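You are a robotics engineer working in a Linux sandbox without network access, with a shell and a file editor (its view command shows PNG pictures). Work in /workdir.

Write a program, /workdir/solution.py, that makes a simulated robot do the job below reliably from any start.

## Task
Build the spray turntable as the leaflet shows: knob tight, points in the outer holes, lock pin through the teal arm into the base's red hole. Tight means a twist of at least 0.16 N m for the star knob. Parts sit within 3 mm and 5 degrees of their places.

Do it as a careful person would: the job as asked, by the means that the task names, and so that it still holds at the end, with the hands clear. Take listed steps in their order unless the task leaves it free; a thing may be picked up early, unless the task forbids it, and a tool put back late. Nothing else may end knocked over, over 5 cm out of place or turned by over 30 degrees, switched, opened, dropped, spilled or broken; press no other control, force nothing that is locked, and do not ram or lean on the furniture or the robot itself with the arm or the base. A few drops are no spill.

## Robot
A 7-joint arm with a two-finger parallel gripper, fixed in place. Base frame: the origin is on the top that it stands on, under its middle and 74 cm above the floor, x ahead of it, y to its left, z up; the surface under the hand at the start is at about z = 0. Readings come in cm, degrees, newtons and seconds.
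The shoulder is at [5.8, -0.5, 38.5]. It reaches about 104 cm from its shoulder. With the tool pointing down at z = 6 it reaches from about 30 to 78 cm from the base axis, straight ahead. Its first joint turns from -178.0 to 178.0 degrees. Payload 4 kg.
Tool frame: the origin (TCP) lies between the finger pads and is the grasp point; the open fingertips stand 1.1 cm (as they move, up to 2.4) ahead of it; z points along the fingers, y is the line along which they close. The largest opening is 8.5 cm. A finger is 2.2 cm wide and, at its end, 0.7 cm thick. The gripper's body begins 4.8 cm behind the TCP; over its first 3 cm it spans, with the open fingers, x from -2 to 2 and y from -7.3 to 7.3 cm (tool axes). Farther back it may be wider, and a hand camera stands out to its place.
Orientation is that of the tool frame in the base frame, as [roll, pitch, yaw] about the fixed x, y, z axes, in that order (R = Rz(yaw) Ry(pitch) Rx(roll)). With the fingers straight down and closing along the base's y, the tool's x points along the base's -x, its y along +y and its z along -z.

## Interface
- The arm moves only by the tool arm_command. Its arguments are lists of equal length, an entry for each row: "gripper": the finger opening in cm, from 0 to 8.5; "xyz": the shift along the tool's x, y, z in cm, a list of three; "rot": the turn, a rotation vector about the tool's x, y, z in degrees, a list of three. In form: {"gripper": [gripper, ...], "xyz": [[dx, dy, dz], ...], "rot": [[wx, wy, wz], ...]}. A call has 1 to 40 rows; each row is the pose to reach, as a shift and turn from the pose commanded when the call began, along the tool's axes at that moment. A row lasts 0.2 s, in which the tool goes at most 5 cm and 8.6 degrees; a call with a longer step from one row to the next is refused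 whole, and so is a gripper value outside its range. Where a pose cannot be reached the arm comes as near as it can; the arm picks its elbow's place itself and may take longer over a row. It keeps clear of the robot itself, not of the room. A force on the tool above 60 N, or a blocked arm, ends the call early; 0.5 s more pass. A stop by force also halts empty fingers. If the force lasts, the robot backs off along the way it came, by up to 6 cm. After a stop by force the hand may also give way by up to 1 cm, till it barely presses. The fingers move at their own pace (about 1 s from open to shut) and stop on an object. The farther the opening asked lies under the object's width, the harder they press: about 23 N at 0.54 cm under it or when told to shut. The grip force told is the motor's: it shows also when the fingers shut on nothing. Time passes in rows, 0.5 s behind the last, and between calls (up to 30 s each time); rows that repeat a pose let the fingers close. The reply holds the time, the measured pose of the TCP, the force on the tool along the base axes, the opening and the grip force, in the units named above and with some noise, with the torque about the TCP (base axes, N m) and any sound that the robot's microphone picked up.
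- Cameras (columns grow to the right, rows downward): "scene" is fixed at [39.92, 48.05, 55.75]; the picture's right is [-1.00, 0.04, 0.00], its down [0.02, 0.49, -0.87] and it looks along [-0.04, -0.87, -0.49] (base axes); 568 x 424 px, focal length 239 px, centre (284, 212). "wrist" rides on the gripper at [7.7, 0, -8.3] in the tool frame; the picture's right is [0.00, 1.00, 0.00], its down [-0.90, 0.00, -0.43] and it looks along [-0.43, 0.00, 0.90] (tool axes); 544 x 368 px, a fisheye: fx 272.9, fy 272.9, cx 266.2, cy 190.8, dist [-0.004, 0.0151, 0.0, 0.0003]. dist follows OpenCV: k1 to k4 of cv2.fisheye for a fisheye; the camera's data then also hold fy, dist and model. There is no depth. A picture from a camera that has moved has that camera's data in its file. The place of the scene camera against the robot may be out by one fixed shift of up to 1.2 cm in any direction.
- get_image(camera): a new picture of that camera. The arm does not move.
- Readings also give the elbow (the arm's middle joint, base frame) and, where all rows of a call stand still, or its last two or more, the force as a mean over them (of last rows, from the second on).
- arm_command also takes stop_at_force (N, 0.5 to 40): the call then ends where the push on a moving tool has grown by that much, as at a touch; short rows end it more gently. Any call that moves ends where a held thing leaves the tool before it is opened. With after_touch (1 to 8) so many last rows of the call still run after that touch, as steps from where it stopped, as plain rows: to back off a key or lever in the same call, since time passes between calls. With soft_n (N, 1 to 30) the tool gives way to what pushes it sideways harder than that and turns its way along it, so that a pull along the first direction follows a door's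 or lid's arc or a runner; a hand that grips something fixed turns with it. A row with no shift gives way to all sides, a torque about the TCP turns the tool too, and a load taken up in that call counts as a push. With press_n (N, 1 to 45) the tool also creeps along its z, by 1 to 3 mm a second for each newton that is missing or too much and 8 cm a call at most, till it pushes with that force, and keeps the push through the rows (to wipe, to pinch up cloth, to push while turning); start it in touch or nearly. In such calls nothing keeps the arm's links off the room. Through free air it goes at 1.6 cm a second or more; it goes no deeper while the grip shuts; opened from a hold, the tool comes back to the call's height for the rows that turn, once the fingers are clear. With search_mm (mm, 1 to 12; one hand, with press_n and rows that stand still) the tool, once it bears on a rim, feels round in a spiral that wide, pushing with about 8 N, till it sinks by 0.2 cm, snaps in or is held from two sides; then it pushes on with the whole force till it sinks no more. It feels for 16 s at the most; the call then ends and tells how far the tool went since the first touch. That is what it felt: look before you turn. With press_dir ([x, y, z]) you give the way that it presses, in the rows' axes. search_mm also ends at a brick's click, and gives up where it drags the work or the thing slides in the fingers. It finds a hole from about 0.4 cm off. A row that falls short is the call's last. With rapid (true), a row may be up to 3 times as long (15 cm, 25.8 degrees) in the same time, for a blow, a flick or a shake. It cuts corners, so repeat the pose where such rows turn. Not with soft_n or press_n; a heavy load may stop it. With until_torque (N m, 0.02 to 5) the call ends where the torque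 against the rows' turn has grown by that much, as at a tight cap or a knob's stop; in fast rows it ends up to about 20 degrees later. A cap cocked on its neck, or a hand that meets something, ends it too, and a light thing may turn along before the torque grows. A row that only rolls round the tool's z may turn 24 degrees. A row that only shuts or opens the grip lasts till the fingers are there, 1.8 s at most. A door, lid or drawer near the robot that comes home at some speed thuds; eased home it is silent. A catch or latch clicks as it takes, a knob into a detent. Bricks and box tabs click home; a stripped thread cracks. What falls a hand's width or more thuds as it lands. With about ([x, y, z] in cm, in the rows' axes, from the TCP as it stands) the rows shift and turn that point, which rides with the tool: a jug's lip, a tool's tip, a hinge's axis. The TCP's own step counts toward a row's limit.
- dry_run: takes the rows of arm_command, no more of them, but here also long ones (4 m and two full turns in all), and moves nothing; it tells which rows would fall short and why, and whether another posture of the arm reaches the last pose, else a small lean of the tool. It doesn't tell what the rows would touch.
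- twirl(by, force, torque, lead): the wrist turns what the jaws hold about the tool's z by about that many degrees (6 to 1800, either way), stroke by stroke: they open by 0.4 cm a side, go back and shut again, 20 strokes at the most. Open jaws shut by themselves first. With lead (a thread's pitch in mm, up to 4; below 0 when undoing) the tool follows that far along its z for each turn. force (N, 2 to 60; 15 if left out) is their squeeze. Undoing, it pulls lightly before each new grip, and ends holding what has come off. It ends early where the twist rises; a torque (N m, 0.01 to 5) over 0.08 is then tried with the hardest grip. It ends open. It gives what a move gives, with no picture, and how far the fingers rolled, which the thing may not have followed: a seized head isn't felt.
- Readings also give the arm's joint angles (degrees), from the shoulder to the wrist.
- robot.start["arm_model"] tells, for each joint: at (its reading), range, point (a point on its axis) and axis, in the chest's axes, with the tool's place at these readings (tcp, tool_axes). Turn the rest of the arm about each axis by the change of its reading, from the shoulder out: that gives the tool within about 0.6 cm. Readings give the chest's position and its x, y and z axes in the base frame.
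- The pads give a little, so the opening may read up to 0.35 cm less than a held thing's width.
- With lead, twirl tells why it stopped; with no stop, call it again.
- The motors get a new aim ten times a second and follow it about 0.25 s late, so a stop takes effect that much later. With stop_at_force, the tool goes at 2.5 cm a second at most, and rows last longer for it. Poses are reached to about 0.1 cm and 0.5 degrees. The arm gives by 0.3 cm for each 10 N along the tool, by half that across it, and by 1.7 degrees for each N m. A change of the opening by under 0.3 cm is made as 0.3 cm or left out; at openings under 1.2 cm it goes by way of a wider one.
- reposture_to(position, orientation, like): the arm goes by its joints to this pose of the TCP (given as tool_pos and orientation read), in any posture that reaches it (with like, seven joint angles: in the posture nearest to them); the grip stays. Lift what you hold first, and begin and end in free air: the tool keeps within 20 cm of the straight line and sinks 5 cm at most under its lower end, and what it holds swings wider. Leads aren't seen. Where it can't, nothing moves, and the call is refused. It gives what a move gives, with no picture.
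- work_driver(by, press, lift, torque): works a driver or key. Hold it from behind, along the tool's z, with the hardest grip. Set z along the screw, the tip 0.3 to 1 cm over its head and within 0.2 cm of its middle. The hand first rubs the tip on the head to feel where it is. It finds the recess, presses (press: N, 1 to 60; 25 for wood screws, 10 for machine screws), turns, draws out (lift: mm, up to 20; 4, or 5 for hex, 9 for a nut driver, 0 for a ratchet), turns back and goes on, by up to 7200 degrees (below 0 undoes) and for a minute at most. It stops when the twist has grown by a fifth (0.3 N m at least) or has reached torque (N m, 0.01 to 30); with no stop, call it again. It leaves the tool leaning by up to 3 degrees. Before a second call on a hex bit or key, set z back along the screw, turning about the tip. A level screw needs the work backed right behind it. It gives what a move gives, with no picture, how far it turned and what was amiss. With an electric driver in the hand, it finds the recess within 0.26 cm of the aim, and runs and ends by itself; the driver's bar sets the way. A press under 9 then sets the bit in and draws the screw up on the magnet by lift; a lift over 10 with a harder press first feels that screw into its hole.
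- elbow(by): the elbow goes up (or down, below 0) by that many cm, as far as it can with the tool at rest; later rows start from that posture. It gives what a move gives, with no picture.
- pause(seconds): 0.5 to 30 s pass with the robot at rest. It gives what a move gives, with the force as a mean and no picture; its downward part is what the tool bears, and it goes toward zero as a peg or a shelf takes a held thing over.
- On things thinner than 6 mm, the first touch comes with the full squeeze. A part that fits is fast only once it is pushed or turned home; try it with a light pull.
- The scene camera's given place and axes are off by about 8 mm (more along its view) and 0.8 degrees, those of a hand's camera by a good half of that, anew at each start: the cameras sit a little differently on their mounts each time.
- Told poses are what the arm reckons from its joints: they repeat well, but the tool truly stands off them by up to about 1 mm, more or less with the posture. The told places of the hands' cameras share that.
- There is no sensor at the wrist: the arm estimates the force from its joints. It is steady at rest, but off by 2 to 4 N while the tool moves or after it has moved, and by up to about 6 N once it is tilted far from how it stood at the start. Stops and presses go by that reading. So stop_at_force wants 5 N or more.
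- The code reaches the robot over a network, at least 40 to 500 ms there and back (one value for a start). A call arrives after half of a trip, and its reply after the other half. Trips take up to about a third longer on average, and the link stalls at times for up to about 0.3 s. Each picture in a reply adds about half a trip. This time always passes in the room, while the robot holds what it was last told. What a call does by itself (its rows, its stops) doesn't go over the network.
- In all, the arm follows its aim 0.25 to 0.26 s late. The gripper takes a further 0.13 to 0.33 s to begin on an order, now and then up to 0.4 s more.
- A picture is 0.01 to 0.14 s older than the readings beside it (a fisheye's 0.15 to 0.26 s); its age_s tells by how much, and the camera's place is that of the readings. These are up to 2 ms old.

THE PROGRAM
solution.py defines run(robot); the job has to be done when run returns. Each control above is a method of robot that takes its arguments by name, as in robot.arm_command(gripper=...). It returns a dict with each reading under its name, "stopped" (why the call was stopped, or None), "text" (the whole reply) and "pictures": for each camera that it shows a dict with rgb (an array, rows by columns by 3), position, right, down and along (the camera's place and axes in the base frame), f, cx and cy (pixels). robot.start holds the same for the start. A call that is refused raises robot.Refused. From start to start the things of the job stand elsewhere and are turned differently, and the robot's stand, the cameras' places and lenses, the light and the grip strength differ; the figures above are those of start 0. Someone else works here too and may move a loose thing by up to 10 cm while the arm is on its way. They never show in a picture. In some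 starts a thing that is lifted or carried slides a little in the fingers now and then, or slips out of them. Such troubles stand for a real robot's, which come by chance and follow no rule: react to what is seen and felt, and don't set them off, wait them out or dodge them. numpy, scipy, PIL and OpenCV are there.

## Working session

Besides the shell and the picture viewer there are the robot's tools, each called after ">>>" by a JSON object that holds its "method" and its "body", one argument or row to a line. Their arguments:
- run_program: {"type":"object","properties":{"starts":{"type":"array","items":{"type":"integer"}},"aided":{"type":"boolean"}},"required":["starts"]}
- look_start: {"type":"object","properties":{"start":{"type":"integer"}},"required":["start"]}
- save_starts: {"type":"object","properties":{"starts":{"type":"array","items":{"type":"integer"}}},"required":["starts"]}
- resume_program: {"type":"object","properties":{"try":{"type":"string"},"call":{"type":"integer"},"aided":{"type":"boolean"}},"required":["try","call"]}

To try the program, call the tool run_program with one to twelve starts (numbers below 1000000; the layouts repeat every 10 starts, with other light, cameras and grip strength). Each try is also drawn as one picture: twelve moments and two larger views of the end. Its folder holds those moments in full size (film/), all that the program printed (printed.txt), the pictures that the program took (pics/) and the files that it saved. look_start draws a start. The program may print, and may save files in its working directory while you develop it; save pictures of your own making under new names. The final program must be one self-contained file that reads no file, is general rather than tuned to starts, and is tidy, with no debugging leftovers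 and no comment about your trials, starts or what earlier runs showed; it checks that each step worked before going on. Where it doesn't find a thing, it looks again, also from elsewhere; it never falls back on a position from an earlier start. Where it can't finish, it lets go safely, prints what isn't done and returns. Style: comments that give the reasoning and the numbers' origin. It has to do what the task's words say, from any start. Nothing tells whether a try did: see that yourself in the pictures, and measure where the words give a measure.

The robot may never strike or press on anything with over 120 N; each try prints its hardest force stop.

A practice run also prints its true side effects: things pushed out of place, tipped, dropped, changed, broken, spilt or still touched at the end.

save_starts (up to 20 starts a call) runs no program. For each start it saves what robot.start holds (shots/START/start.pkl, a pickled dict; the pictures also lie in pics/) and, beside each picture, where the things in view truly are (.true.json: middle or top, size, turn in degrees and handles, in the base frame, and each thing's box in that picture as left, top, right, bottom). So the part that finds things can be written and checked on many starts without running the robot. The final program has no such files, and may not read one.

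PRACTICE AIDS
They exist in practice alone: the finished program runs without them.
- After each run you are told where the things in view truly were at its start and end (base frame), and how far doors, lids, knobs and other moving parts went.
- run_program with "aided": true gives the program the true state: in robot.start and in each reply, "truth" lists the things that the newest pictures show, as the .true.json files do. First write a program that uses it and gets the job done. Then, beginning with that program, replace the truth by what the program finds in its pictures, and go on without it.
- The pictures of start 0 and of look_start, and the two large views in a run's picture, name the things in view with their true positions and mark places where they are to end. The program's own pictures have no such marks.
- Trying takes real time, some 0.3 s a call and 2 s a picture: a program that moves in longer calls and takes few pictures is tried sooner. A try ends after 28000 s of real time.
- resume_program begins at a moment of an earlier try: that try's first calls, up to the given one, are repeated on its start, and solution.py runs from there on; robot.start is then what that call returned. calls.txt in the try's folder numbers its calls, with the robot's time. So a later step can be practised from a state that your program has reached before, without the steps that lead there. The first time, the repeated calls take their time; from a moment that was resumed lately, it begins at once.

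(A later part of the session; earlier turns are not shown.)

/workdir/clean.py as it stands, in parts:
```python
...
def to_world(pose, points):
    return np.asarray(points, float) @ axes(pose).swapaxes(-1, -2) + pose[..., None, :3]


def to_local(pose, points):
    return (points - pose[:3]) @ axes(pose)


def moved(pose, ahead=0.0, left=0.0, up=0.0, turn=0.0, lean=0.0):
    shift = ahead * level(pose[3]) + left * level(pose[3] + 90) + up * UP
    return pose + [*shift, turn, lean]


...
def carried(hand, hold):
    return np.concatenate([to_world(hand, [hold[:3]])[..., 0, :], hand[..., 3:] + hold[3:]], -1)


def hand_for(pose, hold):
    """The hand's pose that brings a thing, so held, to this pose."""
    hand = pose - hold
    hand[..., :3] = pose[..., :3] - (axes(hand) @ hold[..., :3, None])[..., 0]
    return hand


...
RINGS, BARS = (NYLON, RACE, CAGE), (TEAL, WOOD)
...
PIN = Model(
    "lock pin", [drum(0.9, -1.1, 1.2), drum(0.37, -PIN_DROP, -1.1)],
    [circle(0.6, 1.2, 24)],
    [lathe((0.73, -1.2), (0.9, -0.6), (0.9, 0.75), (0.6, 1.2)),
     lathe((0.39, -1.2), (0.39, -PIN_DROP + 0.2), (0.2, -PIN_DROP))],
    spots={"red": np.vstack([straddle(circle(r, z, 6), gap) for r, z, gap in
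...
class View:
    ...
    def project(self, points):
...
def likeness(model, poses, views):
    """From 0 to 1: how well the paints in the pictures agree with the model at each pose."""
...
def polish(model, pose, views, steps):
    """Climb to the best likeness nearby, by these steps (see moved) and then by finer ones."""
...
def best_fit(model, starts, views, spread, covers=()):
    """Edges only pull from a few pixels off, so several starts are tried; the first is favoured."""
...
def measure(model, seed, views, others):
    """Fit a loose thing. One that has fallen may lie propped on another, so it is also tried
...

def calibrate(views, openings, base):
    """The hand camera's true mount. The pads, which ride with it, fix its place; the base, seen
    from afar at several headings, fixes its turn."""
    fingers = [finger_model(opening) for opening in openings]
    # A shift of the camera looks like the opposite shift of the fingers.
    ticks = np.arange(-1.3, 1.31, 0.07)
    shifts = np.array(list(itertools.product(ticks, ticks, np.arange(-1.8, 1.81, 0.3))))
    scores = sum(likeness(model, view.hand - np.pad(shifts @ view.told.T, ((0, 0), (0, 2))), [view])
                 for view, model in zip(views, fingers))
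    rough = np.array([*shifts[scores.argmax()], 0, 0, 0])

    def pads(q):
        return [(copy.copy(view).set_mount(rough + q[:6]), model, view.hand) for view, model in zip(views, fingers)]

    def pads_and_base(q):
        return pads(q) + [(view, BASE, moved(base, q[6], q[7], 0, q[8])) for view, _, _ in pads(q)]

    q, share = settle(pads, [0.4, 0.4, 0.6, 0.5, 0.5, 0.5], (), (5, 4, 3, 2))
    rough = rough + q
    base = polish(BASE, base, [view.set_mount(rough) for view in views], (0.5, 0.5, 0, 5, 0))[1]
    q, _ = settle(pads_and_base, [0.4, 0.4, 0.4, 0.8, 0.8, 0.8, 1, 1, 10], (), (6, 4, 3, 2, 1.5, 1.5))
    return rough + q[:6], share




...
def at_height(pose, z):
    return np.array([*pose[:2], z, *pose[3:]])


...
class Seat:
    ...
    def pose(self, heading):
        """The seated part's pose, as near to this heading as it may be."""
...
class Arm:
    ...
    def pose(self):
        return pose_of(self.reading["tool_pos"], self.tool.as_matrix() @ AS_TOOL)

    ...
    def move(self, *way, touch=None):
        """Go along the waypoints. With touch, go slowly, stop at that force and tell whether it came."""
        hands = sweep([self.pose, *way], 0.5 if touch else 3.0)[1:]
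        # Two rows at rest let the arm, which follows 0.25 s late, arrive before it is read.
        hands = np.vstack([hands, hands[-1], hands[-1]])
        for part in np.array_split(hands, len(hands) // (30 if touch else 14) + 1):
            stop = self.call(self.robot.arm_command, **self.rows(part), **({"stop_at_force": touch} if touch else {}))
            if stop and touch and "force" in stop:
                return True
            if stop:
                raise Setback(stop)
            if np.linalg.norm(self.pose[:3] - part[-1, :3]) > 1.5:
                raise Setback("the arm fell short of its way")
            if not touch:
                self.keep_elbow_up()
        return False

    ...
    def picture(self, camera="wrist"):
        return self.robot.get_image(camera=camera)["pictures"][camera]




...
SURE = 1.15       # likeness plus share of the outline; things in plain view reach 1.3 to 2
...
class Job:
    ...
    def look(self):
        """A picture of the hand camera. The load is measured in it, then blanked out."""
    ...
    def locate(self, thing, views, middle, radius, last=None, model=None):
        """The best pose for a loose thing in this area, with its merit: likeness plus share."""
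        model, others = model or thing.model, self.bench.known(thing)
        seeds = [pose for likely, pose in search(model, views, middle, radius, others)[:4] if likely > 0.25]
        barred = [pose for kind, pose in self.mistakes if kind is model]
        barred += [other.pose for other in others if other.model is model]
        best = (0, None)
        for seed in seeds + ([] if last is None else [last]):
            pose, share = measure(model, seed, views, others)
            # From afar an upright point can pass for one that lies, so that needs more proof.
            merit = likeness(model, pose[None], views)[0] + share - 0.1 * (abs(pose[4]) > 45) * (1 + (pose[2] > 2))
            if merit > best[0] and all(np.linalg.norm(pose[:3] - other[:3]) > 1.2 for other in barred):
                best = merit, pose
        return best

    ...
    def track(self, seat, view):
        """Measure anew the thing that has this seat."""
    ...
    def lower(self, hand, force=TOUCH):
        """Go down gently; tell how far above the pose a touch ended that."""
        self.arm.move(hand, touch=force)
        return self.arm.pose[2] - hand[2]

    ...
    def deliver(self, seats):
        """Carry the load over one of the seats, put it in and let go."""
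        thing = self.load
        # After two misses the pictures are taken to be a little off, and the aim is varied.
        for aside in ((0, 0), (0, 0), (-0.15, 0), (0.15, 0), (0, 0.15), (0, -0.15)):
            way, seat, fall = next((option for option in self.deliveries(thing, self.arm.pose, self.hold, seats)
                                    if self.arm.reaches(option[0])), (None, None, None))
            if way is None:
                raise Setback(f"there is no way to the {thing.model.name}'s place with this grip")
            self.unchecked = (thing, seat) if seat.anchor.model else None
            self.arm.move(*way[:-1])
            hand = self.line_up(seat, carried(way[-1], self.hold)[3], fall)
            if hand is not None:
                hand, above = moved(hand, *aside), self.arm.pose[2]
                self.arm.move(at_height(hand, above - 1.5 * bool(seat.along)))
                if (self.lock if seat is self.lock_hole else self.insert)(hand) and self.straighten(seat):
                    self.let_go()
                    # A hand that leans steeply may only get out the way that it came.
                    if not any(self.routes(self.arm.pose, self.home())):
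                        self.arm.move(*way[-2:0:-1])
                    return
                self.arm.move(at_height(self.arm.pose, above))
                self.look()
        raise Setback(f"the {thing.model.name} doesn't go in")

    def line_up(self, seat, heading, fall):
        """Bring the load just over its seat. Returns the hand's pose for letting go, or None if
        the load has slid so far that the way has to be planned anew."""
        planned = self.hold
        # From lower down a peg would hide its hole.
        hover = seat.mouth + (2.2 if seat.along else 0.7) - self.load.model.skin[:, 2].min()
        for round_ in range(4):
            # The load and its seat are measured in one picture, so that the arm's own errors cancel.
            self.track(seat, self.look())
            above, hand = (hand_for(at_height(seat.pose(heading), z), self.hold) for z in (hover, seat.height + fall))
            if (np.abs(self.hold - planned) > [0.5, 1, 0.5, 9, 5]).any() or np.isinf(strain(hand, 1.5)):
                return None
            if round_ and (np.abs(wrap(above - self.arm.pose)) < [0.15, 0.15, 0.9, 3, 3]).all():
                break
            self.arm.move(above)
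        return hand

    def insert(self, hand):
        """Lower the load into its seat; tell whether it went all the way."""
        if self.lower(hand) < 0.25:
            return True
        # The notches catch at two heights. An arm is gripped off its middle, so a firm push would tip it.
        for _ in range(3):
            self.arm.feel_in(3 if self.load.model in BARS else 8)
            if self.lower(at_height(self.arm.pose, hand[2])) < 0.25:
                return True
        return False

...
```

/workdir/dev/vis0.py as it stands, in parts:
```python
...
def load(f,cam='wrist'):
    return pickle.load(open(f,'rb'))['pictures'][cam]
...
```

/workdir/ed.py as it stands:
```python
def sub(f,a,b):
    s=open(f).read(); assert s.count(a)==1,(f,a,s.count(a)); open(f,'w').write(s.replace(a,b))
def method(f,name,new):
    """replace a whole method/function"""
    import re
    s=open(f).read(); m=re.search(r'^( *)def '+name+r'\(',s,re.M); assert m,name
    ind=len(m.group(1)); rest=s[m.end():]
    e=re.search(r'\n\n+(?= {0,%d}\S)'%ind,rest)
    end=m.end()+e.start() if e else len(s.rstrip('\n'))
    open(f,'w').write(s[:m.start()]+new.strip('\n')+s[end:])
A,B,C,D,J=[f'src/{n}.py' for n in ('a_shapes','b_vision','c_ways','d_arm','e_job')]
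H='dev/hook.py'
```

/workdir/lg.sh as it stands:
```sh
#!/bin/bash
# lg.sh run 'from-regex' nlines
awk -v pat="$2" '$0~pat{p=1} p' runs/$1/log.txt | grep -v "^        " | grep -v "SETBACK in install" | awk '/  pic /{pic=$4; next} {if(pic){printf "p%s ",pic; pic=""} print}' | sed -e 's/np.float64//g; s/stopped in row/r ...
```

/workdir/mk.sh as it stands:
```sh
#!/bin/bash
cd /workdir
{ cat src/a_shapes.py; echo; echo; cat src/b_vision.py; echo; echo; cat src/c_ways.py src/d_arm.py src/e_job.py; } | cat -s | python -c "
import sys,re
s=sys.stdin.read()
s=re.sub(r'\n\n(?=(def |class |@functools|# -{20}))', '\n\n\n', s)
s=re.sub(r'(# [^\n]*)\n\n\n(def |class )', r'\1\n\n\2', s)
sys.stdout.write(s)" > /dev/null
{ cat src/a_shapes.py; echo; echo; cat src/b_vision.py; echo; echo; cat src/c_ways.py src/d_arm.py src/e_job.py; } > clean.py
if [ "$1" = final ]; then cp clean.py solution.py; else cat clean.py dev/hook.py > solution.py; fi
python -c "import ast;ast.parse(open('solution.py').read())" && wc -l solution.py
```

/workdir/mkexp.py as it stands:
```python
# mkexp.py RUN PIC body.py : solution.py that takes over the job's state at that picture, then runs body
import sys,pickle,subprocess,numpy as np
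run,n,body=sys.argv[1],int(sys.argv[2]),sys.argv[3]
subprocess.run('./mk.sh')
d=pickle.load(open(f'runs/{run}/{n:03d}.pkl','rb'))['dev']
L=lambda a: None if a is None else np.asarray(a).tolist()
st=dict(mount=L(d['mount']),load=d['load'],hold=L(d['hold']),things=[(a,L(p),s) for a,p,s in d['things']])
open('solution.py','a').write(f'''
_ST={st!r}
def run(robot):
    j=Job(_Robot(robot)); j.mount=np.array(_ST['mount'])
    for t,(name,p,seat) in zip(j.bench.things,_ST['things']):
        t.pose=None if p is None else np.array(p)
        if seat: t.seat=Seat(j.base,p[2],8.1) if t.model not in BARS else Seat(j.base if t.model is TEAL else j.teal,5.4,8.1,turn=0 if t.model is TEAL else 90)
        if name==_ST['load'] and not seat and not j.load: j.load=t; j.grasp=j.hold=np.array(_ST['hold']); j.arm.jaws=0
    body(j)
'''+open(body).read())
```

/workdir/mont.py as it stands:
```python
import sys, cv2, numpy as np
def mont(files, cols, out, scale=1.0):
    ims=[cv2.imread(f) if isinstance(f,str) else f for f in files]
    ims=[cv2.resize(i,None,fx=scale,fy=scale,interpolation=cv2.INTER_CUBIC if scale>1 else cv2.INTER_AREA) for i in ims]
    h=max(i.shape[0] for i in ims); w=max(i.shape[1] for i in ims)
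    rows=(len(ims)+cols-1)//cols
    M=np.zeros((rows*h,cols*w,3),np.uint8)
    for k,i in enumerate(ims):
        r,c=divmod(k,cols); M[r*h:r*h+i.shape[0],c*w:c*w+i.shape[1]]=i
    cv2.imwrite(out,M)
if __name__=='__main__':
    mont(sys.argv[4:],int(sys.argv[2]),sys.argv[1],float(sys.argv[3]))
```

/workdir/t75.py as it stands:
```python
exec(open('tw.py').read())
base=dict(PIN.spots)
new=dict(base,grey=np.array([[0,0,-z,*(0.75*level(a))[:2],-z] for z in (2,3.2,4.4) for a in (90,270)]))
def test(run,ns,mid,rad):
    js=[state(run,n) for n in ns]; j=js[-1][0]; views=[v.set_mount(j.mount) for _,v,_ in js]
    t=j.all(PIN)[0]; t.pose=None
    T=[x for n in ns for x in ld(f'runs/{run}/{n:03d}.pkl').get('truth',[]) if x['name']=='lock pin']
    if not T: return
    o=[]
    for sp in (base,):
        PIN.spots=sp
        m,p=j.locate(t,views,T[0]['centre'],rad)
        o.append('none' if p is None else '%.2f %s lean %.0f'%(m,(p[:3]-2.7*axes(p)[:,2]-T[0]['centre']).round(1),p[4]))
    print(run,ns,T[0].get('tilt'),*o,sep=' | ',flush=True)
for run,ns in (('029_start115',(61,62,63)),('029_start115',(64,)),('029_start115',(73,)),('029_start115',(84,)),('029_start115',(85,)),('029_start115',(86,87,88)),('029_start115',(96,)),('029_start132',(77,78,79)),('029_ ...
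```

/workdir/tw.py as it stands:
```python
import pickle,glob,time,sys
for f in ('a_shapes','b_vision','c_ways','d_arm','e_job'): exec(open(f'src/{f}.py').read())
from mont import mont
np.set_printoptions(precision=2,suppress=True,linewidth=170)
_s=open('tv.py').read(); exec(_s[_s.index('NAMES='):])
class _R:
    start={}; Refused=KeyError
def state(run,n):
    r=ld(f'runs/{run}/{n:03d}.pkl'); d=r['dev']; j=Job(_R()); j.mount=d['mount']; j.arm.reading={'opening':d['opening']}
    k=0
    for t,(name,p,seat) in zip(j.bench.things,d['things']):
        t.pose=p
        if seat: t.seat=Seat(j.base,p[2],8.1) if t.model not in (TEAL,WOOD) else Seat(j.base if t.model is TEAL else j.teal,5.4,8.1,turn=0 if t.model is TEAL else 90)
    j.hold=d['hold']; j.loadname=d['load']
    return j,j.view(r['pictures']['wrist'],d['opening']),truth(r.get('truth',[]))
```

```bash
cd /workdir; ./lg.sh 031_start202 '=== tightening' 60 200 | grep -v -e " dry " -e " elbow {"
```

```text
 591 c260 persist =================== tightening the knob elbow 8 
 591 c262 plan lock pin hand [34.44 67.37 8.51 60. 5. ] hold [-0.11 0. -1.4 0. -5. ] n6 
p46 597 c265 spot lock pin 0.12 [34.55 67.44 7.1 60. -0. ] err[ 0.05 0.04 -0. ] tilt0 
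p47 599 c267 spot lock pin 0.02 [34.55 67.42 7.1 60. -0. ] err[ 0.05 0.02 -0. ] tilt0 
 604 c269 arm_c {'stop_at_force': 10} [34.57, 67.36, 8.49] F [-2.1, -0.9, 2.3] o 3.15 [67 76 -1 32 2 68 -7] 
 605 c270 pick [-0.09 0. -1.43 -0. -4.9 ] o1.81 
p48 611 c274 measure_hold s0.77 [-0.07 0. -1.43 -0. -5.06] [33.9 42.19 16.18 44.8 -0.35] err[ 0.09 -0.02 0.08] tilt1 
 611 c274 track [28.6 40.89 5.4 13.28 0. ] err[-0. -0.01 -0. ] a0.3 tilt0 
p49 612 c276 measure_hold s0.79 [-0.05 -0. -1.43 0. -3.71] [33.98 42.17 15.21 45.29 1.44] err[0.12 0.02 0.01] tilt1 
 612 c276 track [28.61 40.91 5.4 13.23 0. ] err[ 0.01 0.01 -0. ] a0.2 tilt0 
 616 c278 arm_c {'stop_at_force': 7} [34.0, 42.15, 14.22] F [-2.1, 1.0, 1.1] o 1.81 [ 58 43 1 98 -1 36 -11] ["row 4: TOUCH
 633 c279 arm_c {'press_n': 8} [33.99, 42.38, 13.99] F [-3.1, -3.5, 9.4] o 1.81 [ 57 43 1 97 0 36 -12] ['the tool went since the first touch: [-0.03, 0.23, -0.19]']
 634 c280 arm_c {'stop_at_force': 7} [34.12, 42.41, 13.96] F [-1.7, 0.0, 1.9] o 1.81 [ 57 43 1 97 0 36 -12] ["row 3: TOUCH
 652 c281 arm_c {'press_n': 8} [34.0, 42.48, 13.74] F [2.3, -0.7, 10.1] o 1.76 [ 58 44 2 97 0 36 -14] ['the tool went since the first touch: [-0.08, 0.08, -0.17]']
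 653 c282 arm_c {'stop_at_force': 7} [34.1, 42.7, 13.66] F [-1.6, 1.0, -0.3] o 1.76 [ 58 44 1 97 0 36 -13] ["row 3: TOUCH
 671 c283 arm_c {'press_n': 8} [34.17, 42.79, 13.13] F [-3.2, -0.2, 7.1] o 1.76 [ 57 45 0 96 1 36 -12] ['the tool went since the first touch: [0.0, 0.05, -0.44]']
 672 c284 arm_c {'stop_at_force': 7} [34.45, 43.02, 12.8] F [-1.3, -0.8, -1.6] o 1.76 [ 57 45 0 97 2 34 -11] ["row 3: TOUCH
 672 c284 insert False [0.52 0.88 2.67 2.01 0.79] hand [33.93 42.14 10.13 45. 3.71] 
p50 674 c286 measure_hold s0.30 [-0.02 -0.04 -1.5 0. -7.02] [34.54 43.07 15.21 47.18 -2.5 ] err[ 1.06 1.09 -0.99] tilt41 
p51 677 c289 measure_hold s0.32 [-0.11 -0.02 -1.38 -0. -3.18] [33.95 42.06 16.26 45.29 3.76] err[ 1.18 1.09 -0.83] tilt39 
 677 c289 track [28.57 40.95 5.4 11.33 0. ] err[ 0.07 -0.05 -0. ] a0.3 tilt0 
p52 678 c291 measure_hold s0.30 [-0.04 -0.05 -1.43 0. -1.66] [34.04 42. 15.15 44.79 1.35] err[ 1.28 1.15 -1.05] tilt43 
 678 c291 track [28.56 40.96 5.4 11.22 0. ] err[ 0.06 -0.04 -0. ] a0.2 tilt0 
p53 682 c294 measure_hold s0.56 [ -0.1 0.01 -1.73 0. -21.03] [ 33.87 41.99 15.88 45.21 -19.35] err[ 0.54 0.56 -1.17] tilt44 
 682 c294 track [28.57 40.98 5.4 11.27 0. ] err[ 0.07 -0.02 -0. ] a0.3 tilt0 
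p54 685 c297 measure_hold s0.53 [ -0.07 -0.01 -1.69 -0. -22.38] [33.97 42.06 16.29 45.13 -1.5 ] err[ 0.72 0.71 -0.81] tilt25 
 685 c297 track [28.55 40.95 5.4 11.26 0. ] err[ 0.05 -0.05 -0. ] a0.3 tilt0 
p55 687 c299 measure_hold s0.60 [ -0.09 0.02 -1.75 0. -19.45] [33.97 41.95 15.15 45.11 2.99] err[ 0.87 0.84 -0.85] tilt23 
 687 c299 track [28.57 40.98 5.4 11.17 0. ] err[ 0.07 -0.02 -0. ] a0.2 tilt0 
 691 c301 arm_c {'stop_at_force': 7} [33.81, 41.79, 13.3] F [-1.9, -1.0, -0.5] o 1.76 [ 64 40 6 116 5 6 -19] ["row 6: TOUCH
 703 c302 arm_c {'press_n': 8} [34.17, 41.39, 8.82] F [-0.8, -1.6, 1.9] o 1.76 [ 62 46 6 118 6 -4 -17] ['the tool went since the first touch: [0.29, -0.41, -4.38]', 'row 5: it sank and bears again, or
 705 c303 arm_c {'stop_at_force': 7} [34.23, 41.4, 10.35] F [-0.2, -0.8, 0.0] o 1.76 [ 62 44 6 118 6 -2 -17] 
 705 c303 insert True [ 0.5 -0.38 -0.03 2.76 1.65] hand [33.73 41.78 10.38 45. 19.45] 
 707 c304 arm_c {'stop_at_force': 12} [34.16, 41.57, 10.31] F [-1.3, -0.5, 0.4] o 1.76 [ 62 44 6 118 6 -2 -17] 
 708 c305 arm_c {'stop_at_force': 7} [34.17, 41.57, 9.2] F [-2.0, -0.4, 0.5] o 1.76 [ 62 45 6 118 6 -3 -17] 
 708 c305 straighten 
p56 711 c308 SETBACK in track the cross is not where it was
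 711 c308 SETBACK in confirm the cross is not where it was
p59 734 c324 take_stock mount [-0.14 0.2 -0.16 -0.27 -0.09 -0.12]
p60 734 c325 track [28.51 40.96 5.4 27.86 0. ] err[ 0.01 -0.04 -0. ] a-0.1 tilt0 
 734 c325 sits lock pin False share 0.27 [-0.15 -0.24 -0.1 -0. 0. ] 
p61 749 c330 track [28.56 40.97 5.4 27.82 0. ] err[ 0.06 -0.03 -0. ] a-0.2 tilt0 
 749 c330 sits lock pin False share 0.26 [ 0.06 -0.05 0.11 0. 0. ] 
p62 758 c335 track [28.5 40.96 5.4 27.67 0. ] err[ 0. -0.04 -0. ] a-0.3 tilt0 
 758 c335 sits lock pin False share 0.14 [-0.07 -0.04 0.33 0. -0. ] 
p63 763 c339 track [28.56 40.96 5.4 28.01 0. ] err[ 0.06 -0.04 -0. ] a0.0 tilt0 
 763 c339 sits lock pin False share 0.00 [-0. -0.13 0.27 0. -0. ] 
 763 c339 confirm lock pin False [33.39 43.54 7.3 47.76 0. ] err[-0.31 2.94 -0.6 ] tilt30 
p66 786 c355 take_stock mount [-0.14 0.2 -0.16 -0.27 -0.09 -0.12]
p75 854 c396 SETBACK in seek no loose lock pin is to be seen
 877 c404 repos {} [28.58, 40.92, 34.95] F [-2.5, 1.2, -1.1] o 2.79 [58 18 -4 97 1 56 -1] 
p78 893 c415 take_stock mount [-0.14 0.2 -0.16 -0.27 -0.09 -0.12]
```

```bash
cd /workdir; cat t61.py; cat > t77.py <<'E'
exec(open('tw.py').read())
ims=[]
for n in (48,49,50,53,55,56):
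    j,v,tr=state('031_start202',n)
    p=carried(v.hand,j.hold) if j.hold is not None else None
    u,w=v.project(to_world(v.hand,[[0,0,-6]])[0]).astype(int); im=v.picture['rgb'][...,::-1]
    ims.append(im[max(w-70,0):w+110,u-80:u+80].copy())
mont(ims,3,'v/crop.png',2.8)
E
timeout 100 python t77.py; for f in runs/0{21,22,29,31}_*; do awk '/pick \[/{m=""} /spot lock pin/{p=1} p&&/measure_hold/{h=h" "$4":"$9$10} p&&/press_n/{h=h" FEEL"} p&&/insert /{print FILENAME,h,$4; exit}' $f/log.txt; done | cut -c6-150
```

```text
import re,sys,glob
n={}
for d in sorted(sum([glob.glob('runs/'+a+'*') for a in sys.argv[1:]],[])):
    try: L=open(d+'/log.txt').read().split('\n')
    except: continue
    cur=None;t=[];hold=''
    for l in L:
        m=re.search(r' plan ([a-z ]+) hand',l)
        if m: cur=m.group(1)
        if ' pick [' in l: hold=re.sub(' +',' ',l.split('pick')[1]); t=[]
        if 'press_n' in l: t.append(re.search(r"first touch: (\[.*?\])",l).group(1) if 'first touch' in l else '-')
        if ' insert ' in l:
            n.setdefault(cur,[0,0]); n[cur][0]+=1
            if t: n[cur][1]+=1; print(d[5:],cur,hold,t,re.sub(' +',' ',l.split('insert')[1])[:90])
            t=[]
print(n)
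021_start60/log.txt  s0.90:0.69][ s0.89:0.69][ True
021_start62/log.txt  s0.74:-5.36][33.83 s0.86:-4.53][33.87 True
021_start63/log.txt  s0.87:0.37][ s0.81:0.45][ True
021_start64/log.txt  s0.93:0.63][40.65 s0.95:0.7] True
021_start65/log.txt  s0.90:0.-0.08] s0.86:0.-0.07] True
021_start66/log.txt  s0.90:0.2] s0.84:0.14][55.77 FEEL False
021_start67/log.txt  s0.83:-0.08][47.49 s0.82:-0.0.06] True
021_start68/log.txt  s0.80:0.0.4 s0.92:0.0.39] True
021_start69/log.txt  s0.76:0.01][ s0.82:0.13][ s0.60:0.1.11] FEEL False
022_start61/log.txt  s0.83:0.06][ s0.75:0.91][ True
022_start67/log.txt  s0.70:0.35][47.48 s0.64:0.15][47.48 True
022_start69/log.txt  s0.88:0.04][ s0.89:0.-0.33] FEEL True
022_start71/log.txt  s0.75:0.58][ s0.73:0.77][ True
029_start110/log.txt  s0.82:1.67][ s0.83:-0.1.67] True
029_start134/log.txt  s0.86:-7.73][40.5 s0.92:-7.35][40.56 True
031_start200/log.txt  s0.93:0.39][ s0.90:0.38][ True
031_start201/log.txt  s0.87:-0.0.28] s0.80:0.0.54] True
031_start202/log.txt  s0.77:-5.06][33.9 s0.79:-3.71][33.98 FEEL FEEL FEEL False
031_start203/log.txt  s0.94:0.41][ s0.89:0.43][ True
031_start204/log.txt  s0.92:-4.59][40.48 s0.91:-4.67][40.55 True
031_start205/log.txt  s0.96:0.5] s0.93:0.] True
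031_start206/log.txt  s0.94:0.12][55.7 s0.90:0.22][55.73 True
031_start207/log.txt  s0.82:0.46][47.41 s0.87:0.42][47.44 True
031_start208/log.txt  s0.84:0.0.37] s0.88:0.21][ True
031_start209/log.txt  s0.87:0.0.7 s0.91:-0.0.54] True
031_start211/log.txt  s0.95:0.46][ s0.85:-0.14][ s0.89:0.43][ True
031_start217/log.txt  s0.82:0.21][47.24 s0.89:-0.06][47.27 True
```

View /workdir/v/crop.png

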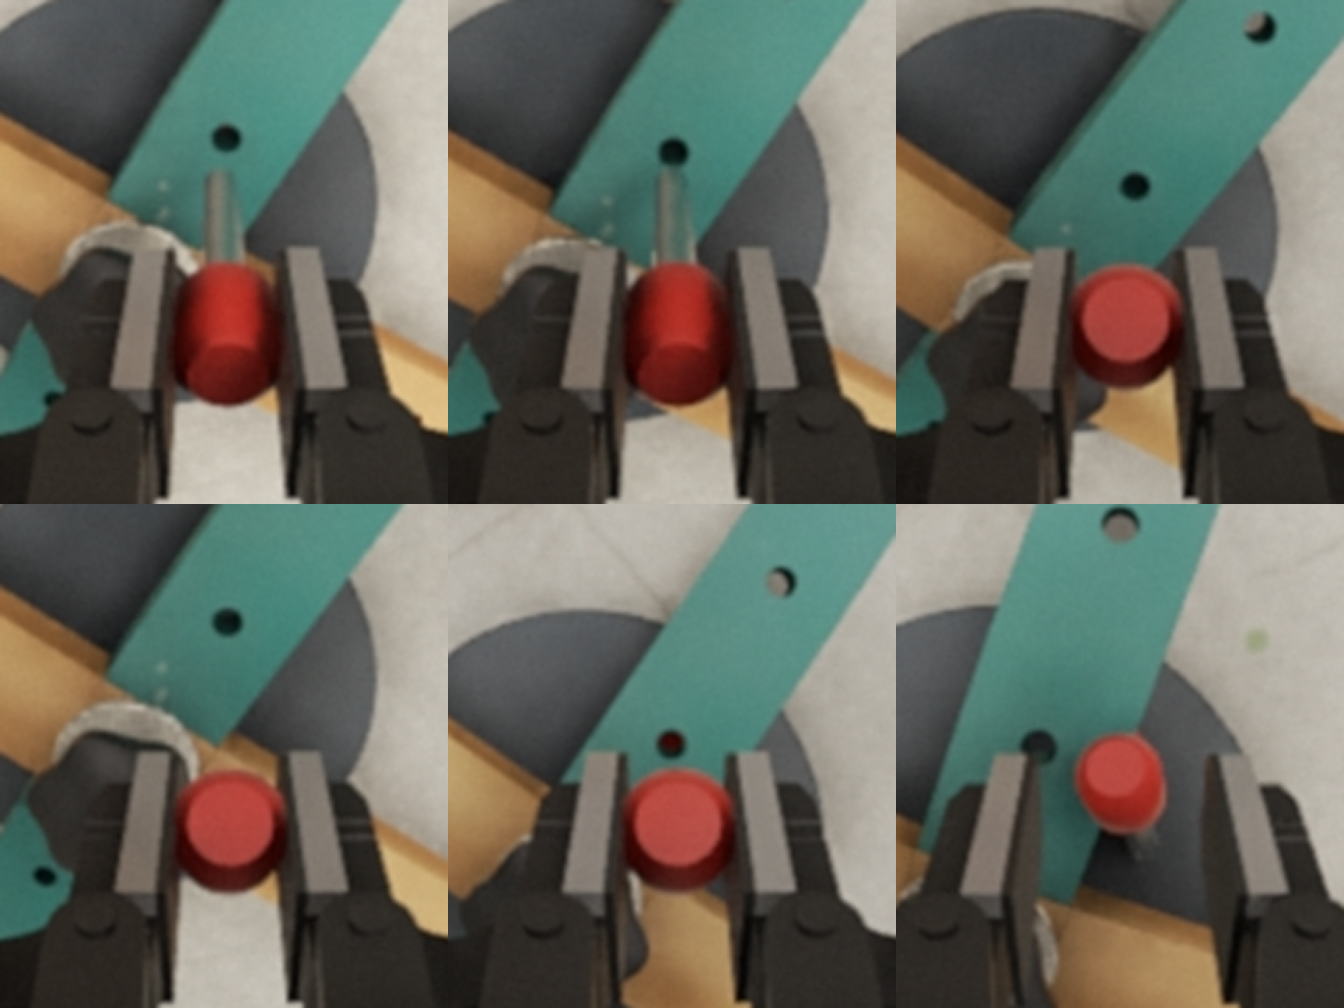

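```bash
cd /workdir; for r in 021_start66 021_start69 022_start69; do echo "## $r"; ./lg.sh $r '=== tightening' 40 190 | grep -v -e " dry " -e " elbow {" -e " track " -e " spot " -e straighten | sed '/=== lock/,$d' | tail -n +4; done
```

```text
## 021_start66
 618 c290 pick [-0.08 0. -1.41 0. -0.2 ] o1.77 
p55 624 c294 measure_hold s0.90 [-0.07 0. -1.42 0. 0.2 ] [55.6 -4.62 16.23 -0.11 0.65] 
p56 626 c296 measure_hold s0.84 [-0.07 0.01 -1.42 0. 0.14] [55.77 -4.52 15.2 -0.11 -0.1 ] 
 629 c298 arm_c {'stop_at_force': 7} [55.76, -4.53, 14.21] F [-1.1, 1.0, 1.0] o 1.77 [-4 44 2 95 -1 41 6] ["row 4: TOUCH
 646 c299 arm_c {'press_n': 8} [56.02, -4.6, 14.12] F [-1.1, 2.9, 6.0] o 1.77 [-5 44 1 94 -1 42 7] ['the tool went since the first touch: [0.27, -0.06, -0.07]']
 648 c300 arm_c {'stop_at_force': 7} [56.1, -4.73, 14.14] F [0.4, 1.0, -0.4] o 1.77 [-5 44 1 94 -1 41 7] ["row 3: TOUCH
 648 c300 insert False [ 0.36 -0.19 4.02 0.3 0.44] hand [55.74 -4.54 10.12 -0. -0.14] 
p57 649 c302 measure_hold s0.92 [ 0.1 -0. -1.3 0. -7.38] [56.11 -4.88 15.22 -0.15 -7.63] 
p58 652 c305 measure_hold s0.93 [ 0.09 0. -1.33 0. -7.52] [55.68 -4.51 16.16 0.3 -0.39] 
p59 654 c307 measure_hold s0.91 [ 0.08 0. -1.33 0. -7.48] [55.71 -4.77 15.24 -0.19 0.31] 
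 658 c309 arm_c {'stop_at_force': 7} [55.57, -4.71, 10.0] F [0.2, 3.4, -3.6] o 1.77 [ -6 46 0 104 -2 23 8] 
 658 c309 insert True [ 0.09 -0.02 -0.01 -0.27 0.02] hand [55.48 -4.69 10.01 -0. 7.48] 
 660 c310 arm_c {'stop_at_force': 12} [55.45, -4.51, 9.99] F [0.0, 3.1, -2.7] o 1.77 [ -6 46 0 105 -2 22 8] 
 661 c311 arm_c {'stop_at_force': 7} [55.45, -4.43, 9.08] F [0.7, 3.1, -0.8] o 1.77 [ -5 47 1 105 -2 21 7] 
 664 c314 sits lock pin True share 0.78 [0.04 0.04 0.14 0. 0. ] 
 664 c314 confirm lock pin True [55.62 -4.46 7.3 -0.17 0. ] 
## 021_start69
 887 c408 pick [-0.08 0. -1.41 0. 0.2 ] o1.76 
p75 894 c412 measure_hold s0.76 [-0.01 0.04 -1.98 -0. 0.01] [ 47.44 -13.54 15.75 14.99 -0.23] 
p76 896 c415 measure_hold s0.82 [-0.01 0.01 -1.99 -0. 0.13] [ 47.37 -13.76 16.12 14.98 -0.12] 
p77 898 c417 measure_hold s0.60 [ 0.03 0.05 -1.97 0. 1.11] [ 47.36 -13.56 15.29 14.98 1.18] 
 902 c419 arm_c {'stop_at_force': 7} [47.52, -13.63, 14.79] F [1.5, 0.2, 1.3] o 1.76 [-21 39 -4 106 5 36 28] ["row 5: TOUCH
 919 c420 arm_c {'press_n': 8} [47.46, -13.94, 14.59] F [1.5, 4.1, 2.8] o 1.76 [-21 39 -4 106 5 36 28] ['the tool went since the first touch: [-0.06, -0.26, -0.13]']
 920 c421 arm_c {'stop_at_force': 7} [47.47, -13.96, 14.61] F [0.9, 1.9, -0.2] o 1.76 [-21 39 -4 106 5 36 28] ["row 2: TOUCH
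 920 c421 insert False [ 0.05 -0.29 3.94 -0.5 0.11] hand [ 47.42 -13.67 10.67 15. -1.11] 
p78 922 c423 measure_hold s0.70 [-0.11 -0. -1.96 -0. -2.47] [ 47.14 -14.09 15.23 14.96 -3.45] 
p79 924 c426 measure_hold s0.84 [-0.1 0.01 -1.94 -0. -2.36] [ 47.37 -13.63 16.19 14.91 -0.13] 
p80 926 c428 measure_hold s0.72 [-0.09 0.03 -1.93 -0. -2.43] [ 47.35 -13.59 15.25 14.9 -0.19] 
 932 c430 arm_c {'stop_at_force': 7} [47.38, -13.66, 10.61] F [1.6, 0.2, -2.4] o 1.76 [-23 43 -5 111 5 25 30] 
 932 c430 insert True [-0.02 0.01 -0.02 0. -0.13] hand [ 47.4 -13.67 10.63 15. 2.43] 
 933 c431 arm_c {'stop_at_force': 12} [47.51, -13.7, 10.59] F [1.2, 0.8, -2.3] o 1.76 [-23 43 -5 110 5 25 30] 
 935 c432 arm_c {'stop_at_force': 7} [47.5, -13.73, 9.23] F [1.4, -0.7, -1.8] o 1.76 [-23 44 -5 110 5 23 30] 
 938 c435 sits lock pin True share 0.82 [ 0.06 0.03 0.04 -0. 0. ] 
 938 c435 confirm lock pin True [ 47.45 -13.69 7.3 15. 0. ] 
## 022_start69
 665 c313 pick [-0.06 -0. -1.49 0. -0.1 ] o1.76 
p67 671 c317 measure_hold s0.88 [-0.05 -0. -1.52 0. 0.04] [ 47.88 -14.08 16.24 14.92 -0.06] err[-0.02 -0.08 -0.06] tilt1 
p68 673 c319 measure_hold s0.89 [ 0.04 0. -1.55 0. -0.33] [ 47.9 -14.03 15.19 14.93 -0.45] err[-0.02 -0.03 0.09] tilt0 
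 676 c321 arm_c {'stop_at_force': 7} [47.99, -14.08, 14.23] F [0.4, 0.1, -3.3] o 1.76 [-20 39 -2 107 3 34 31] ["row 4: TOUCH
 696 c322 arm_c {'press_n': 8} [48.05, -14.22, 9.83] F [6.4, 2.5, 3.3] o 1.76 [-20 44 -2 108 3 27 30] ['the tool went since the first touch: [0.09, -0.2, -0.06]']
 698 c323 arm_c {'stop_at_force': 7} [47.77, -13.97, 9.86] F [5.1, 4.1, -2.1] o 1.76 [-21 44 -3 108 3 27 31] 
 698 c323 insert True [-0.08 0.09 -0.39 0.31 0.27] hand [ 47.85 -14.06 10.25 15. 0.33] 
 699 c324 arm_c {'stop_at_force': 12} [47.33, -13.7, 10.2] F [3.9, 3.6, -3.2] o 1.76 [-21 43 -3 109 3 27 31] 
 701 c325 arm_c {'stop_at_force': 7} [47.41, -13.66, 8.96] F [3.8, 5.4, 0.1] o 1.76 [-20 45 -2 110 4 25 30] 
 701 c325 lies_level 
 704 c328 sits lock pin True share 0.89 [ 0.06 0.05 0.15 -0. 0. ] 
 704 c328 confirm lock pin True [ 47.49 -13.71 7.3 15.1 0. ] err[-0.01 -0.11 0.1 ] tilt0 
```

```bash
cd /workdir; python t61.py 021 022 029 031 | cut -c1-170 | grep -v wooden; cat > dev/x7.py <<'E'
def body(j):
    seat=j.lock_hole; a=j.arm
    h=j.load.pose[3] if j.load.pose is not None else 45
    for k,(dx,dy) in enumerate([(0,0),(.1,0),(-.1,0),(.2,0),(-.2,0),(.3,0),(-.3,0),(0,.1),(0,-.1),(0,.2),(0,-.2),(0,.3),(0,-.3),(0,0)]):
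        o=[]
        for hv in (4.2,3.2,2.2):
            a.move(hand_for(at_height(seat.pose(45),6.3+hv+6.7),j.hold))
            j.track(seat,j.look())
            hand=hand_for(at_height(seat.pose(45),6.3+6.7-1.2),j.hold)
            o.append(hand)
        aim=moved(o[1],dx,dy)
        a.move(moved(aim,up=1.8))
        r=j.lower(aim)
        print(dx,dy,'in' if r<.25 else 'MISS','%.2f'%r,[to_local(o[1],x[:3])[:2] for x in (o[0],o[2])],j.hold[[0,2,4]],'%.1f'%j.teal.pose[3],to_local(aim,a.pose[:3])[:2])
        a.move(moved(a.pose,up=2.5))
E
python mkexp.py 031_start202 49 dev/x7.py; grep -n -i "get_image" runs/031_start202/calls.txt | sed -n 47,50p | cut -c1-100
```

```text
021_start62 painting point  [-0.06 0. -1.99 -0. -0.2 ] o2.41  ['[-0.23, -0.05, -0.14]']  True [-0.27 -0.14 -0.38 1.1 0.32] hand [31.99 26.43 8.84 45. 0.98] 
021_start63 painting point  [ 0.01 0. -1.92 0. -0.4 ] o2.36  ['[-0.3, -0.23, -0.1]']  True [-0.3 -0.21 -0.56 -0.9 -0.53] hand [37.41 0.58 8.81 -0. 1.13] 
021_start63 painting point  [ 0. -0. -1.9 0. 0.1] o2.36  ['[-0.22, 0.24, -0.12]']  True [ -0.3 0.15 -0.33 -359.1 0.11] hand [ 33.16 -20.4 8.77 330. 0.89] 
021_start65 painting point  [-0.05 -0. -1.97 0. 0.2 ] o2.41  ['[-0.26, 0.08, -1.48]']  True [ -0.23 0.15 -0.1 -359.5 0.95] hand [ 30.62 -8.47 8.87 345. 0.75] 
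021_start66 lock pin  [-0.08 0. -1.41 0. -0.2 ] o1.77  ['[0.27, -0.06, -0.07]']  False [ 0.36 -0.19 4.02 0.3 0.44] hand [55.74 -4.54 10.12 -0. -0.14] 
021_start67 painting point  [-0.01 -0. -1.91 -0. 0.1 ] o2.38  ['[-0.14, 0.02, -1.38]']  True [ 0.02 0.05 -0.07 -360.1 -0.86] hand [ 45.41 -17.61 8.79 330. 0.66] 
021_start68 painting point  [-0.02 -0. -2. 0. -0.2 ] o2.37  ['[-0.07, 0.07, -0.11]']  True [-0.02 0.15 -0.3 -0.41 0.78] hand [33.27 7.31 8.86 15. 0.92] 
021_start69 lock pin  [-0.08 0. -1.41 0. 0.2 ] o1.76  ['[-0.06, -0.26, -0.13]']  False [ 0.05 -0.29 3.94 -0.5 0.11] hand [ 47.42 -13.67 10.67 15. -1.11] 
022_start69 lock pin  [-0.06 -0. -1.49 0. -0.1 ] o1.76  ['[0.09, -0.2, -0.06]']  True [-0.08 0.09 -0.39 0.31 0.27] hand [ 47.85 -14.06 10.25 15. 0.33] 
029_start110 bearing race  [-0. 0. -1.31 0. -0.2 ] o3.89  ['[-0.11, -0.02, -2.53]']  True [ -0.1 -0.02 0.04 -360.1 -0.02] hand [ 52.05 -11.72 5.64 345. -0.28] 
029_start110 painting point  [ 0.02 0. -1.99 0. 0.2 ] o2.4  ['[0.04, 0.12, -0.17]']  True [-0.06 0.11 -0.53 -1.3 -0.22] hand [62.86 -1.33 8.81 0. 0.32] 
031_start202 lock pin  [-0.09 0. -1.43 -0. -4.9 ] o1.81  ['[-0.03, 0.23, -0.19]', '[-0.08, 0.08, -0.17]', '[0.0, 0.05, -0.44]']  False [0.52 0.88 2.67 2.01 0.79] hand [33
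031_start202 lock pin  [-0.09 0. -1.43 -0. -4.9 ] o1.81  ['[0.29, -0.41, -4.38]']  True [ 0.5 -0.38 -0.03 2.76 1.65] hand [33.73 41.78 10.38 45. 19.45] 
031_start203 painting point  [ 0.02 -0. -2.01 -0. 0.2 ] o2.37  ['[-0.05, 0.01, -0.12]']  True [ 0.03 -0.1 -0.35 -358.9 0.35] hand [ 32.96 -20.08 8.85 330. 0.35] 
031_start205 painting point  [-0. -0. -2. 0. 0.2] o2.4  ['[0.07, -0.24, -0.14]']  True [ 0.07 -0.33 -0.29 -358.6 -0.69] hand [ 30.69 -8.88 8.9 345. 0.19] 
031_start206 painting point  [-0.05 0. -1.95 -0. -0.4 ] o2.37  ['[-0.13, 0.08, -1.4]']  True [ -0.09 -0.05 -0.15 -360. 0.86] hand [ 37.65 -13.99 8.81 330. 1.04] 
031_start207 bearing race  [ -0.45 0. -1.46 -0. -20.4 ] o3.83  ['[-0.03, -0.03, -0.05]']  True [-0.03 -0.01 0.01 1.11 0.46] hand [46.81 -2.61 6.73 -0. 20.54] 
031_start208 painting point  [-0.01 0. -1.95 -0. -0. ] o2.36  ['[0.0, 0.16, -0.17]']  True [-0.01 0. -0.3 -0.9 -0.09] hand [54.5 9.1 8.77 15. 0.29] 
031_start209 painting point  [-0. 0. -1.94 0. -0. ] o2.35  ['[0.0, 0.08, -1.28]']  True [ 0.02 0.14 -0.11 -359.8 -0.72] hand [ 56.47 -26.86 8.83 330. 0.52] 
1832 solution.py
267:267 599.3 s get_image
274:274 610.9 s get_image
276:276 612.7 s get_image
286:286 673.9 s get_image
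```

>>> {"method": "resume_program", "body": {
  "try": "031_start202",
  "call": 276,
  "aided": true
}}

```text
start 202: the program ran to its end; ended at 752 s after 126 calls; force stops 0; side effects: tt pin is still touched; picture: runs/032_start202/film.png
truly, at the start (base frame, cm): turntable base middle [28.6, 41.0, 4.1], turned 13.0 degrees; bearing race middle [47.7, 6.6, 1.8], turned 56.0 degrees; roller cage middle [41.7, 10.6, 1.9], turned 56.0 degrees; bearing race middle [52.2, 13.3, 1.8], turned 56.0 degrees; lower cross arm middle [29.7, 9.6, 0.9], turned 88.0 degrees; upper cross arm middle [24.4, 75.2, 0.9], turned 92.0 degrees; nylon washer middle [46.2, 17.3, 1.8], turned 56.0 degrees; lock pin middle [34.5, 67.4, 4.4], turned 105.0 degrees; painting point middle [43.2, 58.4, 3.7], turned 105.0 degrees; painting point middle [37.4, 56.8, 3.7], turned 105.0 degrees; painting point middle [41.7, 63.7, 3.7], turned 105.0 degrees; painting point middle [35.9, 62.1, 3.7], turned 105.0 degrees; star knob middle [40.3, 69.0, 3.8], turned 105.0 degrees; leaflet middle [5.0, 44.3, 13.3], turned 94.0 degrees
truly, at the end (base frame, cm): turntable base middle [28.6, 41.0, 4.1], turned 13.0 degrees; lower cross arm middle [28.5, 41.0, 5.4], turned -171.0 degrees; upper cross arm middle [28.5, 41.0, 5.4], turned 99.0 degrees; nylon washer middle [28.5, 41.0, 6.5], turned 141.0 degrees; lock pin middle [33.9, 41.8, 11.4], turned 90.0 degrees; painting point middle [43.2, 58.4, 3.7], turned 105.0 degrees; painting point middle [37.4, 56.8, 3.7], turned 105.0 degrees; painting point middle [41.7, 63.7, 3.7], turned 105.0 degrees; painting point middle [35.9, 62.1, 3.7], turned 105.0 degrees; star knob middle [28.6, 41.0, 8.2], turned 91.0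 degrees; point block middle [38.8, 62.9, 1.2], turned 105.0 degrees; leaflet middle [1.9, 44.0, 13.3], turned 94.0 degrees; bearing board middle [47.0, 11.9, 0.8], turned 56.0 degrees
0 0 in -0.02 [array([0.04, 0.  ]), array([0.02, 0.01])] [-0.07 -1.42 -4.68] 13.3 [0.   0.04]
0.1 0 in -0.02 [array([-0.02, -0.  ]), array([ 0.02, -0.04])] [-0.05 -1.42 -3.9 ] 12.6 [ 0.03 -0.05]
-0.1 0 in -0.03 [array([-0.03, -0.03]), array([ 0.01, -0.02])] [-0.05 -1.42 -3.78] 12.9 [-0.01 -0.05]
0.2 0 MISS 0.93 [array([-0.02,  0.04]), array([-0.01,  0.04])] [-0.05 -1.41 -4.6 ] 11.5 [ 0.27 -0.01]
-0.2 0 MISS 0.98 [array([-0.02, -0.02]), array([ 0.02, -0.03])] [-0.04 -1.42 -4.61] 11.3 [0.18 0.03]
0.3 0 MISS 0.91 [array([-0.02,  0.  ]), array([0.01, 0.01])] [-0.03 -1.42 -4.82] 11.3 [0.17 0.06]
-0.3 0 MISS 1.00 [array([-0.01, -0.  ]), array([ 0.01, -0.02])] [-0.05 -1.42 -6.22] 11.4 [ 0.19 -0.03]
0 0.1 MISS 0.99 [array([0.02, 0.  ]), array([0.01, 0.04])] [-0.01 -1.42 -4.97] 11.2 [0.15 0.03]
0 -0.1 MISS 0.97 [array([-0.  ,  0.01]), array([0.01, 0.01])] [-0.01 -1.43 -6.46] 10.6 [ 0.16 -0.01]
0 0.2 MISS 0.97 [array([-0.05, -0.02]), array([-0.3 , -0.01])] [  0.18  -1.18 -10.82] 10.3 [ 0.21 -0.02]
0 -0.2 MISS 1.14 [array([-0.05,  0.01]), array([ 0.03, -0.02])] [  0.15  -1.23 -10.12] 10.3 [0.38 0.01]
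0 0.3 MISS 1.15 [array([ 0.02, -0.02]), array([ 0.03, -0.04])] [  0.16  -1.22 -10.6 ] 9.8 [ 0.29 -0.02]
0 -0.3 MISS 1.10 [array([-0.01,  0.01]), array([ 0.01, -0.02])] [  0.14  -1.21 -12.42] 9.9 [ 0.32 -0.07]
0 0 in 0.02 [array([ 0.03, -0.01]), array([ 0.04, -0.  ])] [  0.1   -1.23 -14.14] 9.8 [ 0.03 -0.  ]
```

```bash
cd /workdir; cat > e12.py <<'E'
from ed import *
sub(J,'''        # The notches catch at two heights. An arm is gripped off its middle, so a firm push would tip it.
        for _ in range(3):
''','''        # The notches catch at two heights. An arm is gripped off its middle, so a firm push would tip it.
        # The long pin would only pivot in the pads: it has to be aimed anew.
        for _ in range(0 if self.load.model is PIN else 3):
''')
sub(J,"(2.2 if seat.along else 0.7)","(3.2 if seat.along else 0.7)")
sub(J,"above - 1.5 * bool(seat.along)","above - 2.5 * bool(seat.along)")
sub(J,"((0, 0), (0, 0), (-0.15, 0), (0.15, 0), (0, 0.15), (0, -0.15))","((0, 0), (0, 0), (-0.12, 0), (0.12, 0), (0, 0.12), (0, -0.12))")
sub(D,"0.5 if touch else 3.0","0.3 if touch else 3.0")
sub(B,'''def calibrate(''','''def measure_askew(model, seed, views, others):
    """Fit a thing that leans against another: it may be anywhere on the seed's line of sight, at any lean."""
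    sight = seed[:3] - views[0].place
    poses = np.array([[*seed[:3] + sight * (z - seed[2]) / sight[2], heading, lean] for z in np.arange(1, 10, 0.5)
                      for heading in range(0, 360, 15) for lean in range(15, 125, 15)])
    starts = [polish(model, pose, views, (0.2, 0.2, 0.3, 7, 7))[1]
              for pose in poses[np.argsort(-likeness(model, poses, views))[:12]]]
    return best_fit(model, starts, views, (0.4, 0.4, 0.5, 8, 8), [other for other in others if other.model in BARS])


def calibrate(''')
sub(J,'''        for seed in seeds + ([] if last is None else [last]):
            pose, share = measure(model, seed, views, others)
''','''        trials = [(measure, seed) for seed in seeds + ([] if last is None else [last])]
        for gauge, seed in trials + [(measure_askew, seed) for seed in seeds[:1] if model is PIN]:
            if gauge is measure_askew and best[0] > SURE + 0.25:
                break
            pose, share = gauge(model, seed, views, others)
''')
E
python e12.py; cat >> t75.py <<'E'
for ns in ((57,58,59),(60,),(61,),(62,),(63,),(64,65,66),(67,),(68,),(69,)): test('031_start202',ns,0,6)
for ns in ((65,66,67),(68,),(69,),(70,),(71,),(72,)): test('029_start113',ns,0,6)
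E
sed -i "s/'%.2f %s lean %.0f'%(m,/'%.2f %s lean %.0f h %.0f'%(m,/; s/.round(1),p\[4\]))/.round(1),p[4],p[3]))/; s/T=\[x for n in ns for/T=[x for n in ns[::-1] for/" t75.py; time timeout 550 python t75.py
```

```text
029_start115 | (61, 62, 63) | 85 | 1.48 [-0.2 -0.   0. ] lean 85 h 110
029_start115 | (64,) | 85 | 1.62 [ 0.2 -3.  -2.1] lean 15 h 212
029_start115 | (73,) | 85 | 1.43 [-0.2 -0.   0. ] lean 85 h 102
029_start115 | (84,) | 85 | 1.51 [ 0.3 -1.   1.2] lean 119 h 96
029_start115 | (85,) | 85 | 1.43 [ 1.2 -2.5 -0.2] lean 31 h 222
029_start115 | (86, 87, 88) | 85 | 1.66 [ 1.2 -2.5 -0.7] lean 6 h 73
029_start115 | (96,) | 85 | 1.42 [-0.2 -0.2  0. ] lean 85 h 121
029_start132 | (77, 78, 79) | 69 | 1.62 [-1.2 -2.1 -1.3] lean 2 h 271
029_start132 | (80, 81, 82) | 69 | 1.67 [-0.8 -1.5 -0.1] lean 22 h 51
029_start132 | (84,) | 69 | none
029_start132 | (85,) | 69 | 1.56 [-1.5 -2.6  1.6] lean 9 h 254
029_start113 | (62, 63, 64) | 85 | 0.93 [-0.5 -0.3  1.9] lean 117 h 307
029_start113 | (65,) | 85 | none
029_start113 | (66,) | 85 | 1.63 [-1.1  1.3  0.4] lean 21 h 282
031_start202 | (57, 58, 59) | 30 | 1.74 [ 0.4  0.2 -0.4] lean -24 h 68
031_start202 | (60,) | 30 | 1.60 [1.2 2.5 0.8] lean 28 h 75
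031_start202 | (61,) | 30 | 1.82 [-0.1  0.1  0.3] lean 31 h 238
031_start202 | (62,) | 30 | 1.54 [0.  2.2 0.4] lean 27 h 135
031_start202 | (63,) | 30 | 1.90 [ 0.3 -0.1 -0.3] lean 30 h 248
031_start202 | (64, 65, 66) | 30 | 1.53 [1.9 2.2 0.4] lean 35 h 41
031_start202 | (67,) | 30 | 1.63 [ 0.4 -0.1 -0.1] lean 30 h 251
031_start202 | (68,) | 30 | none
031_start202 | (69,) | 30 | 1.77 [ 0.1  0.1 -0. ] lean 30 h 239
029_start113 | (65, 66, 67) | 85 | 1.45 [-3.3  1.9 -2.1] lean 28 h 176
029_start113 | (68,) | 85 | 1.60 [-2.1  0.4 -1.6] lean 38 h 265
029_start113 | (69,) | 85 | 1.49 [-2.2  2.2  0.4] lean 45 h 107
029_start113 | (70,) | 85 | none
029_start113 | (71,) | 85 | none
029_start113 | (72,) | 85 | 1.55 [-3.   1.  -3.1] lean 23 h 250
real	0m16.394s
user	0m16.129s
sys	0m0.315s
```

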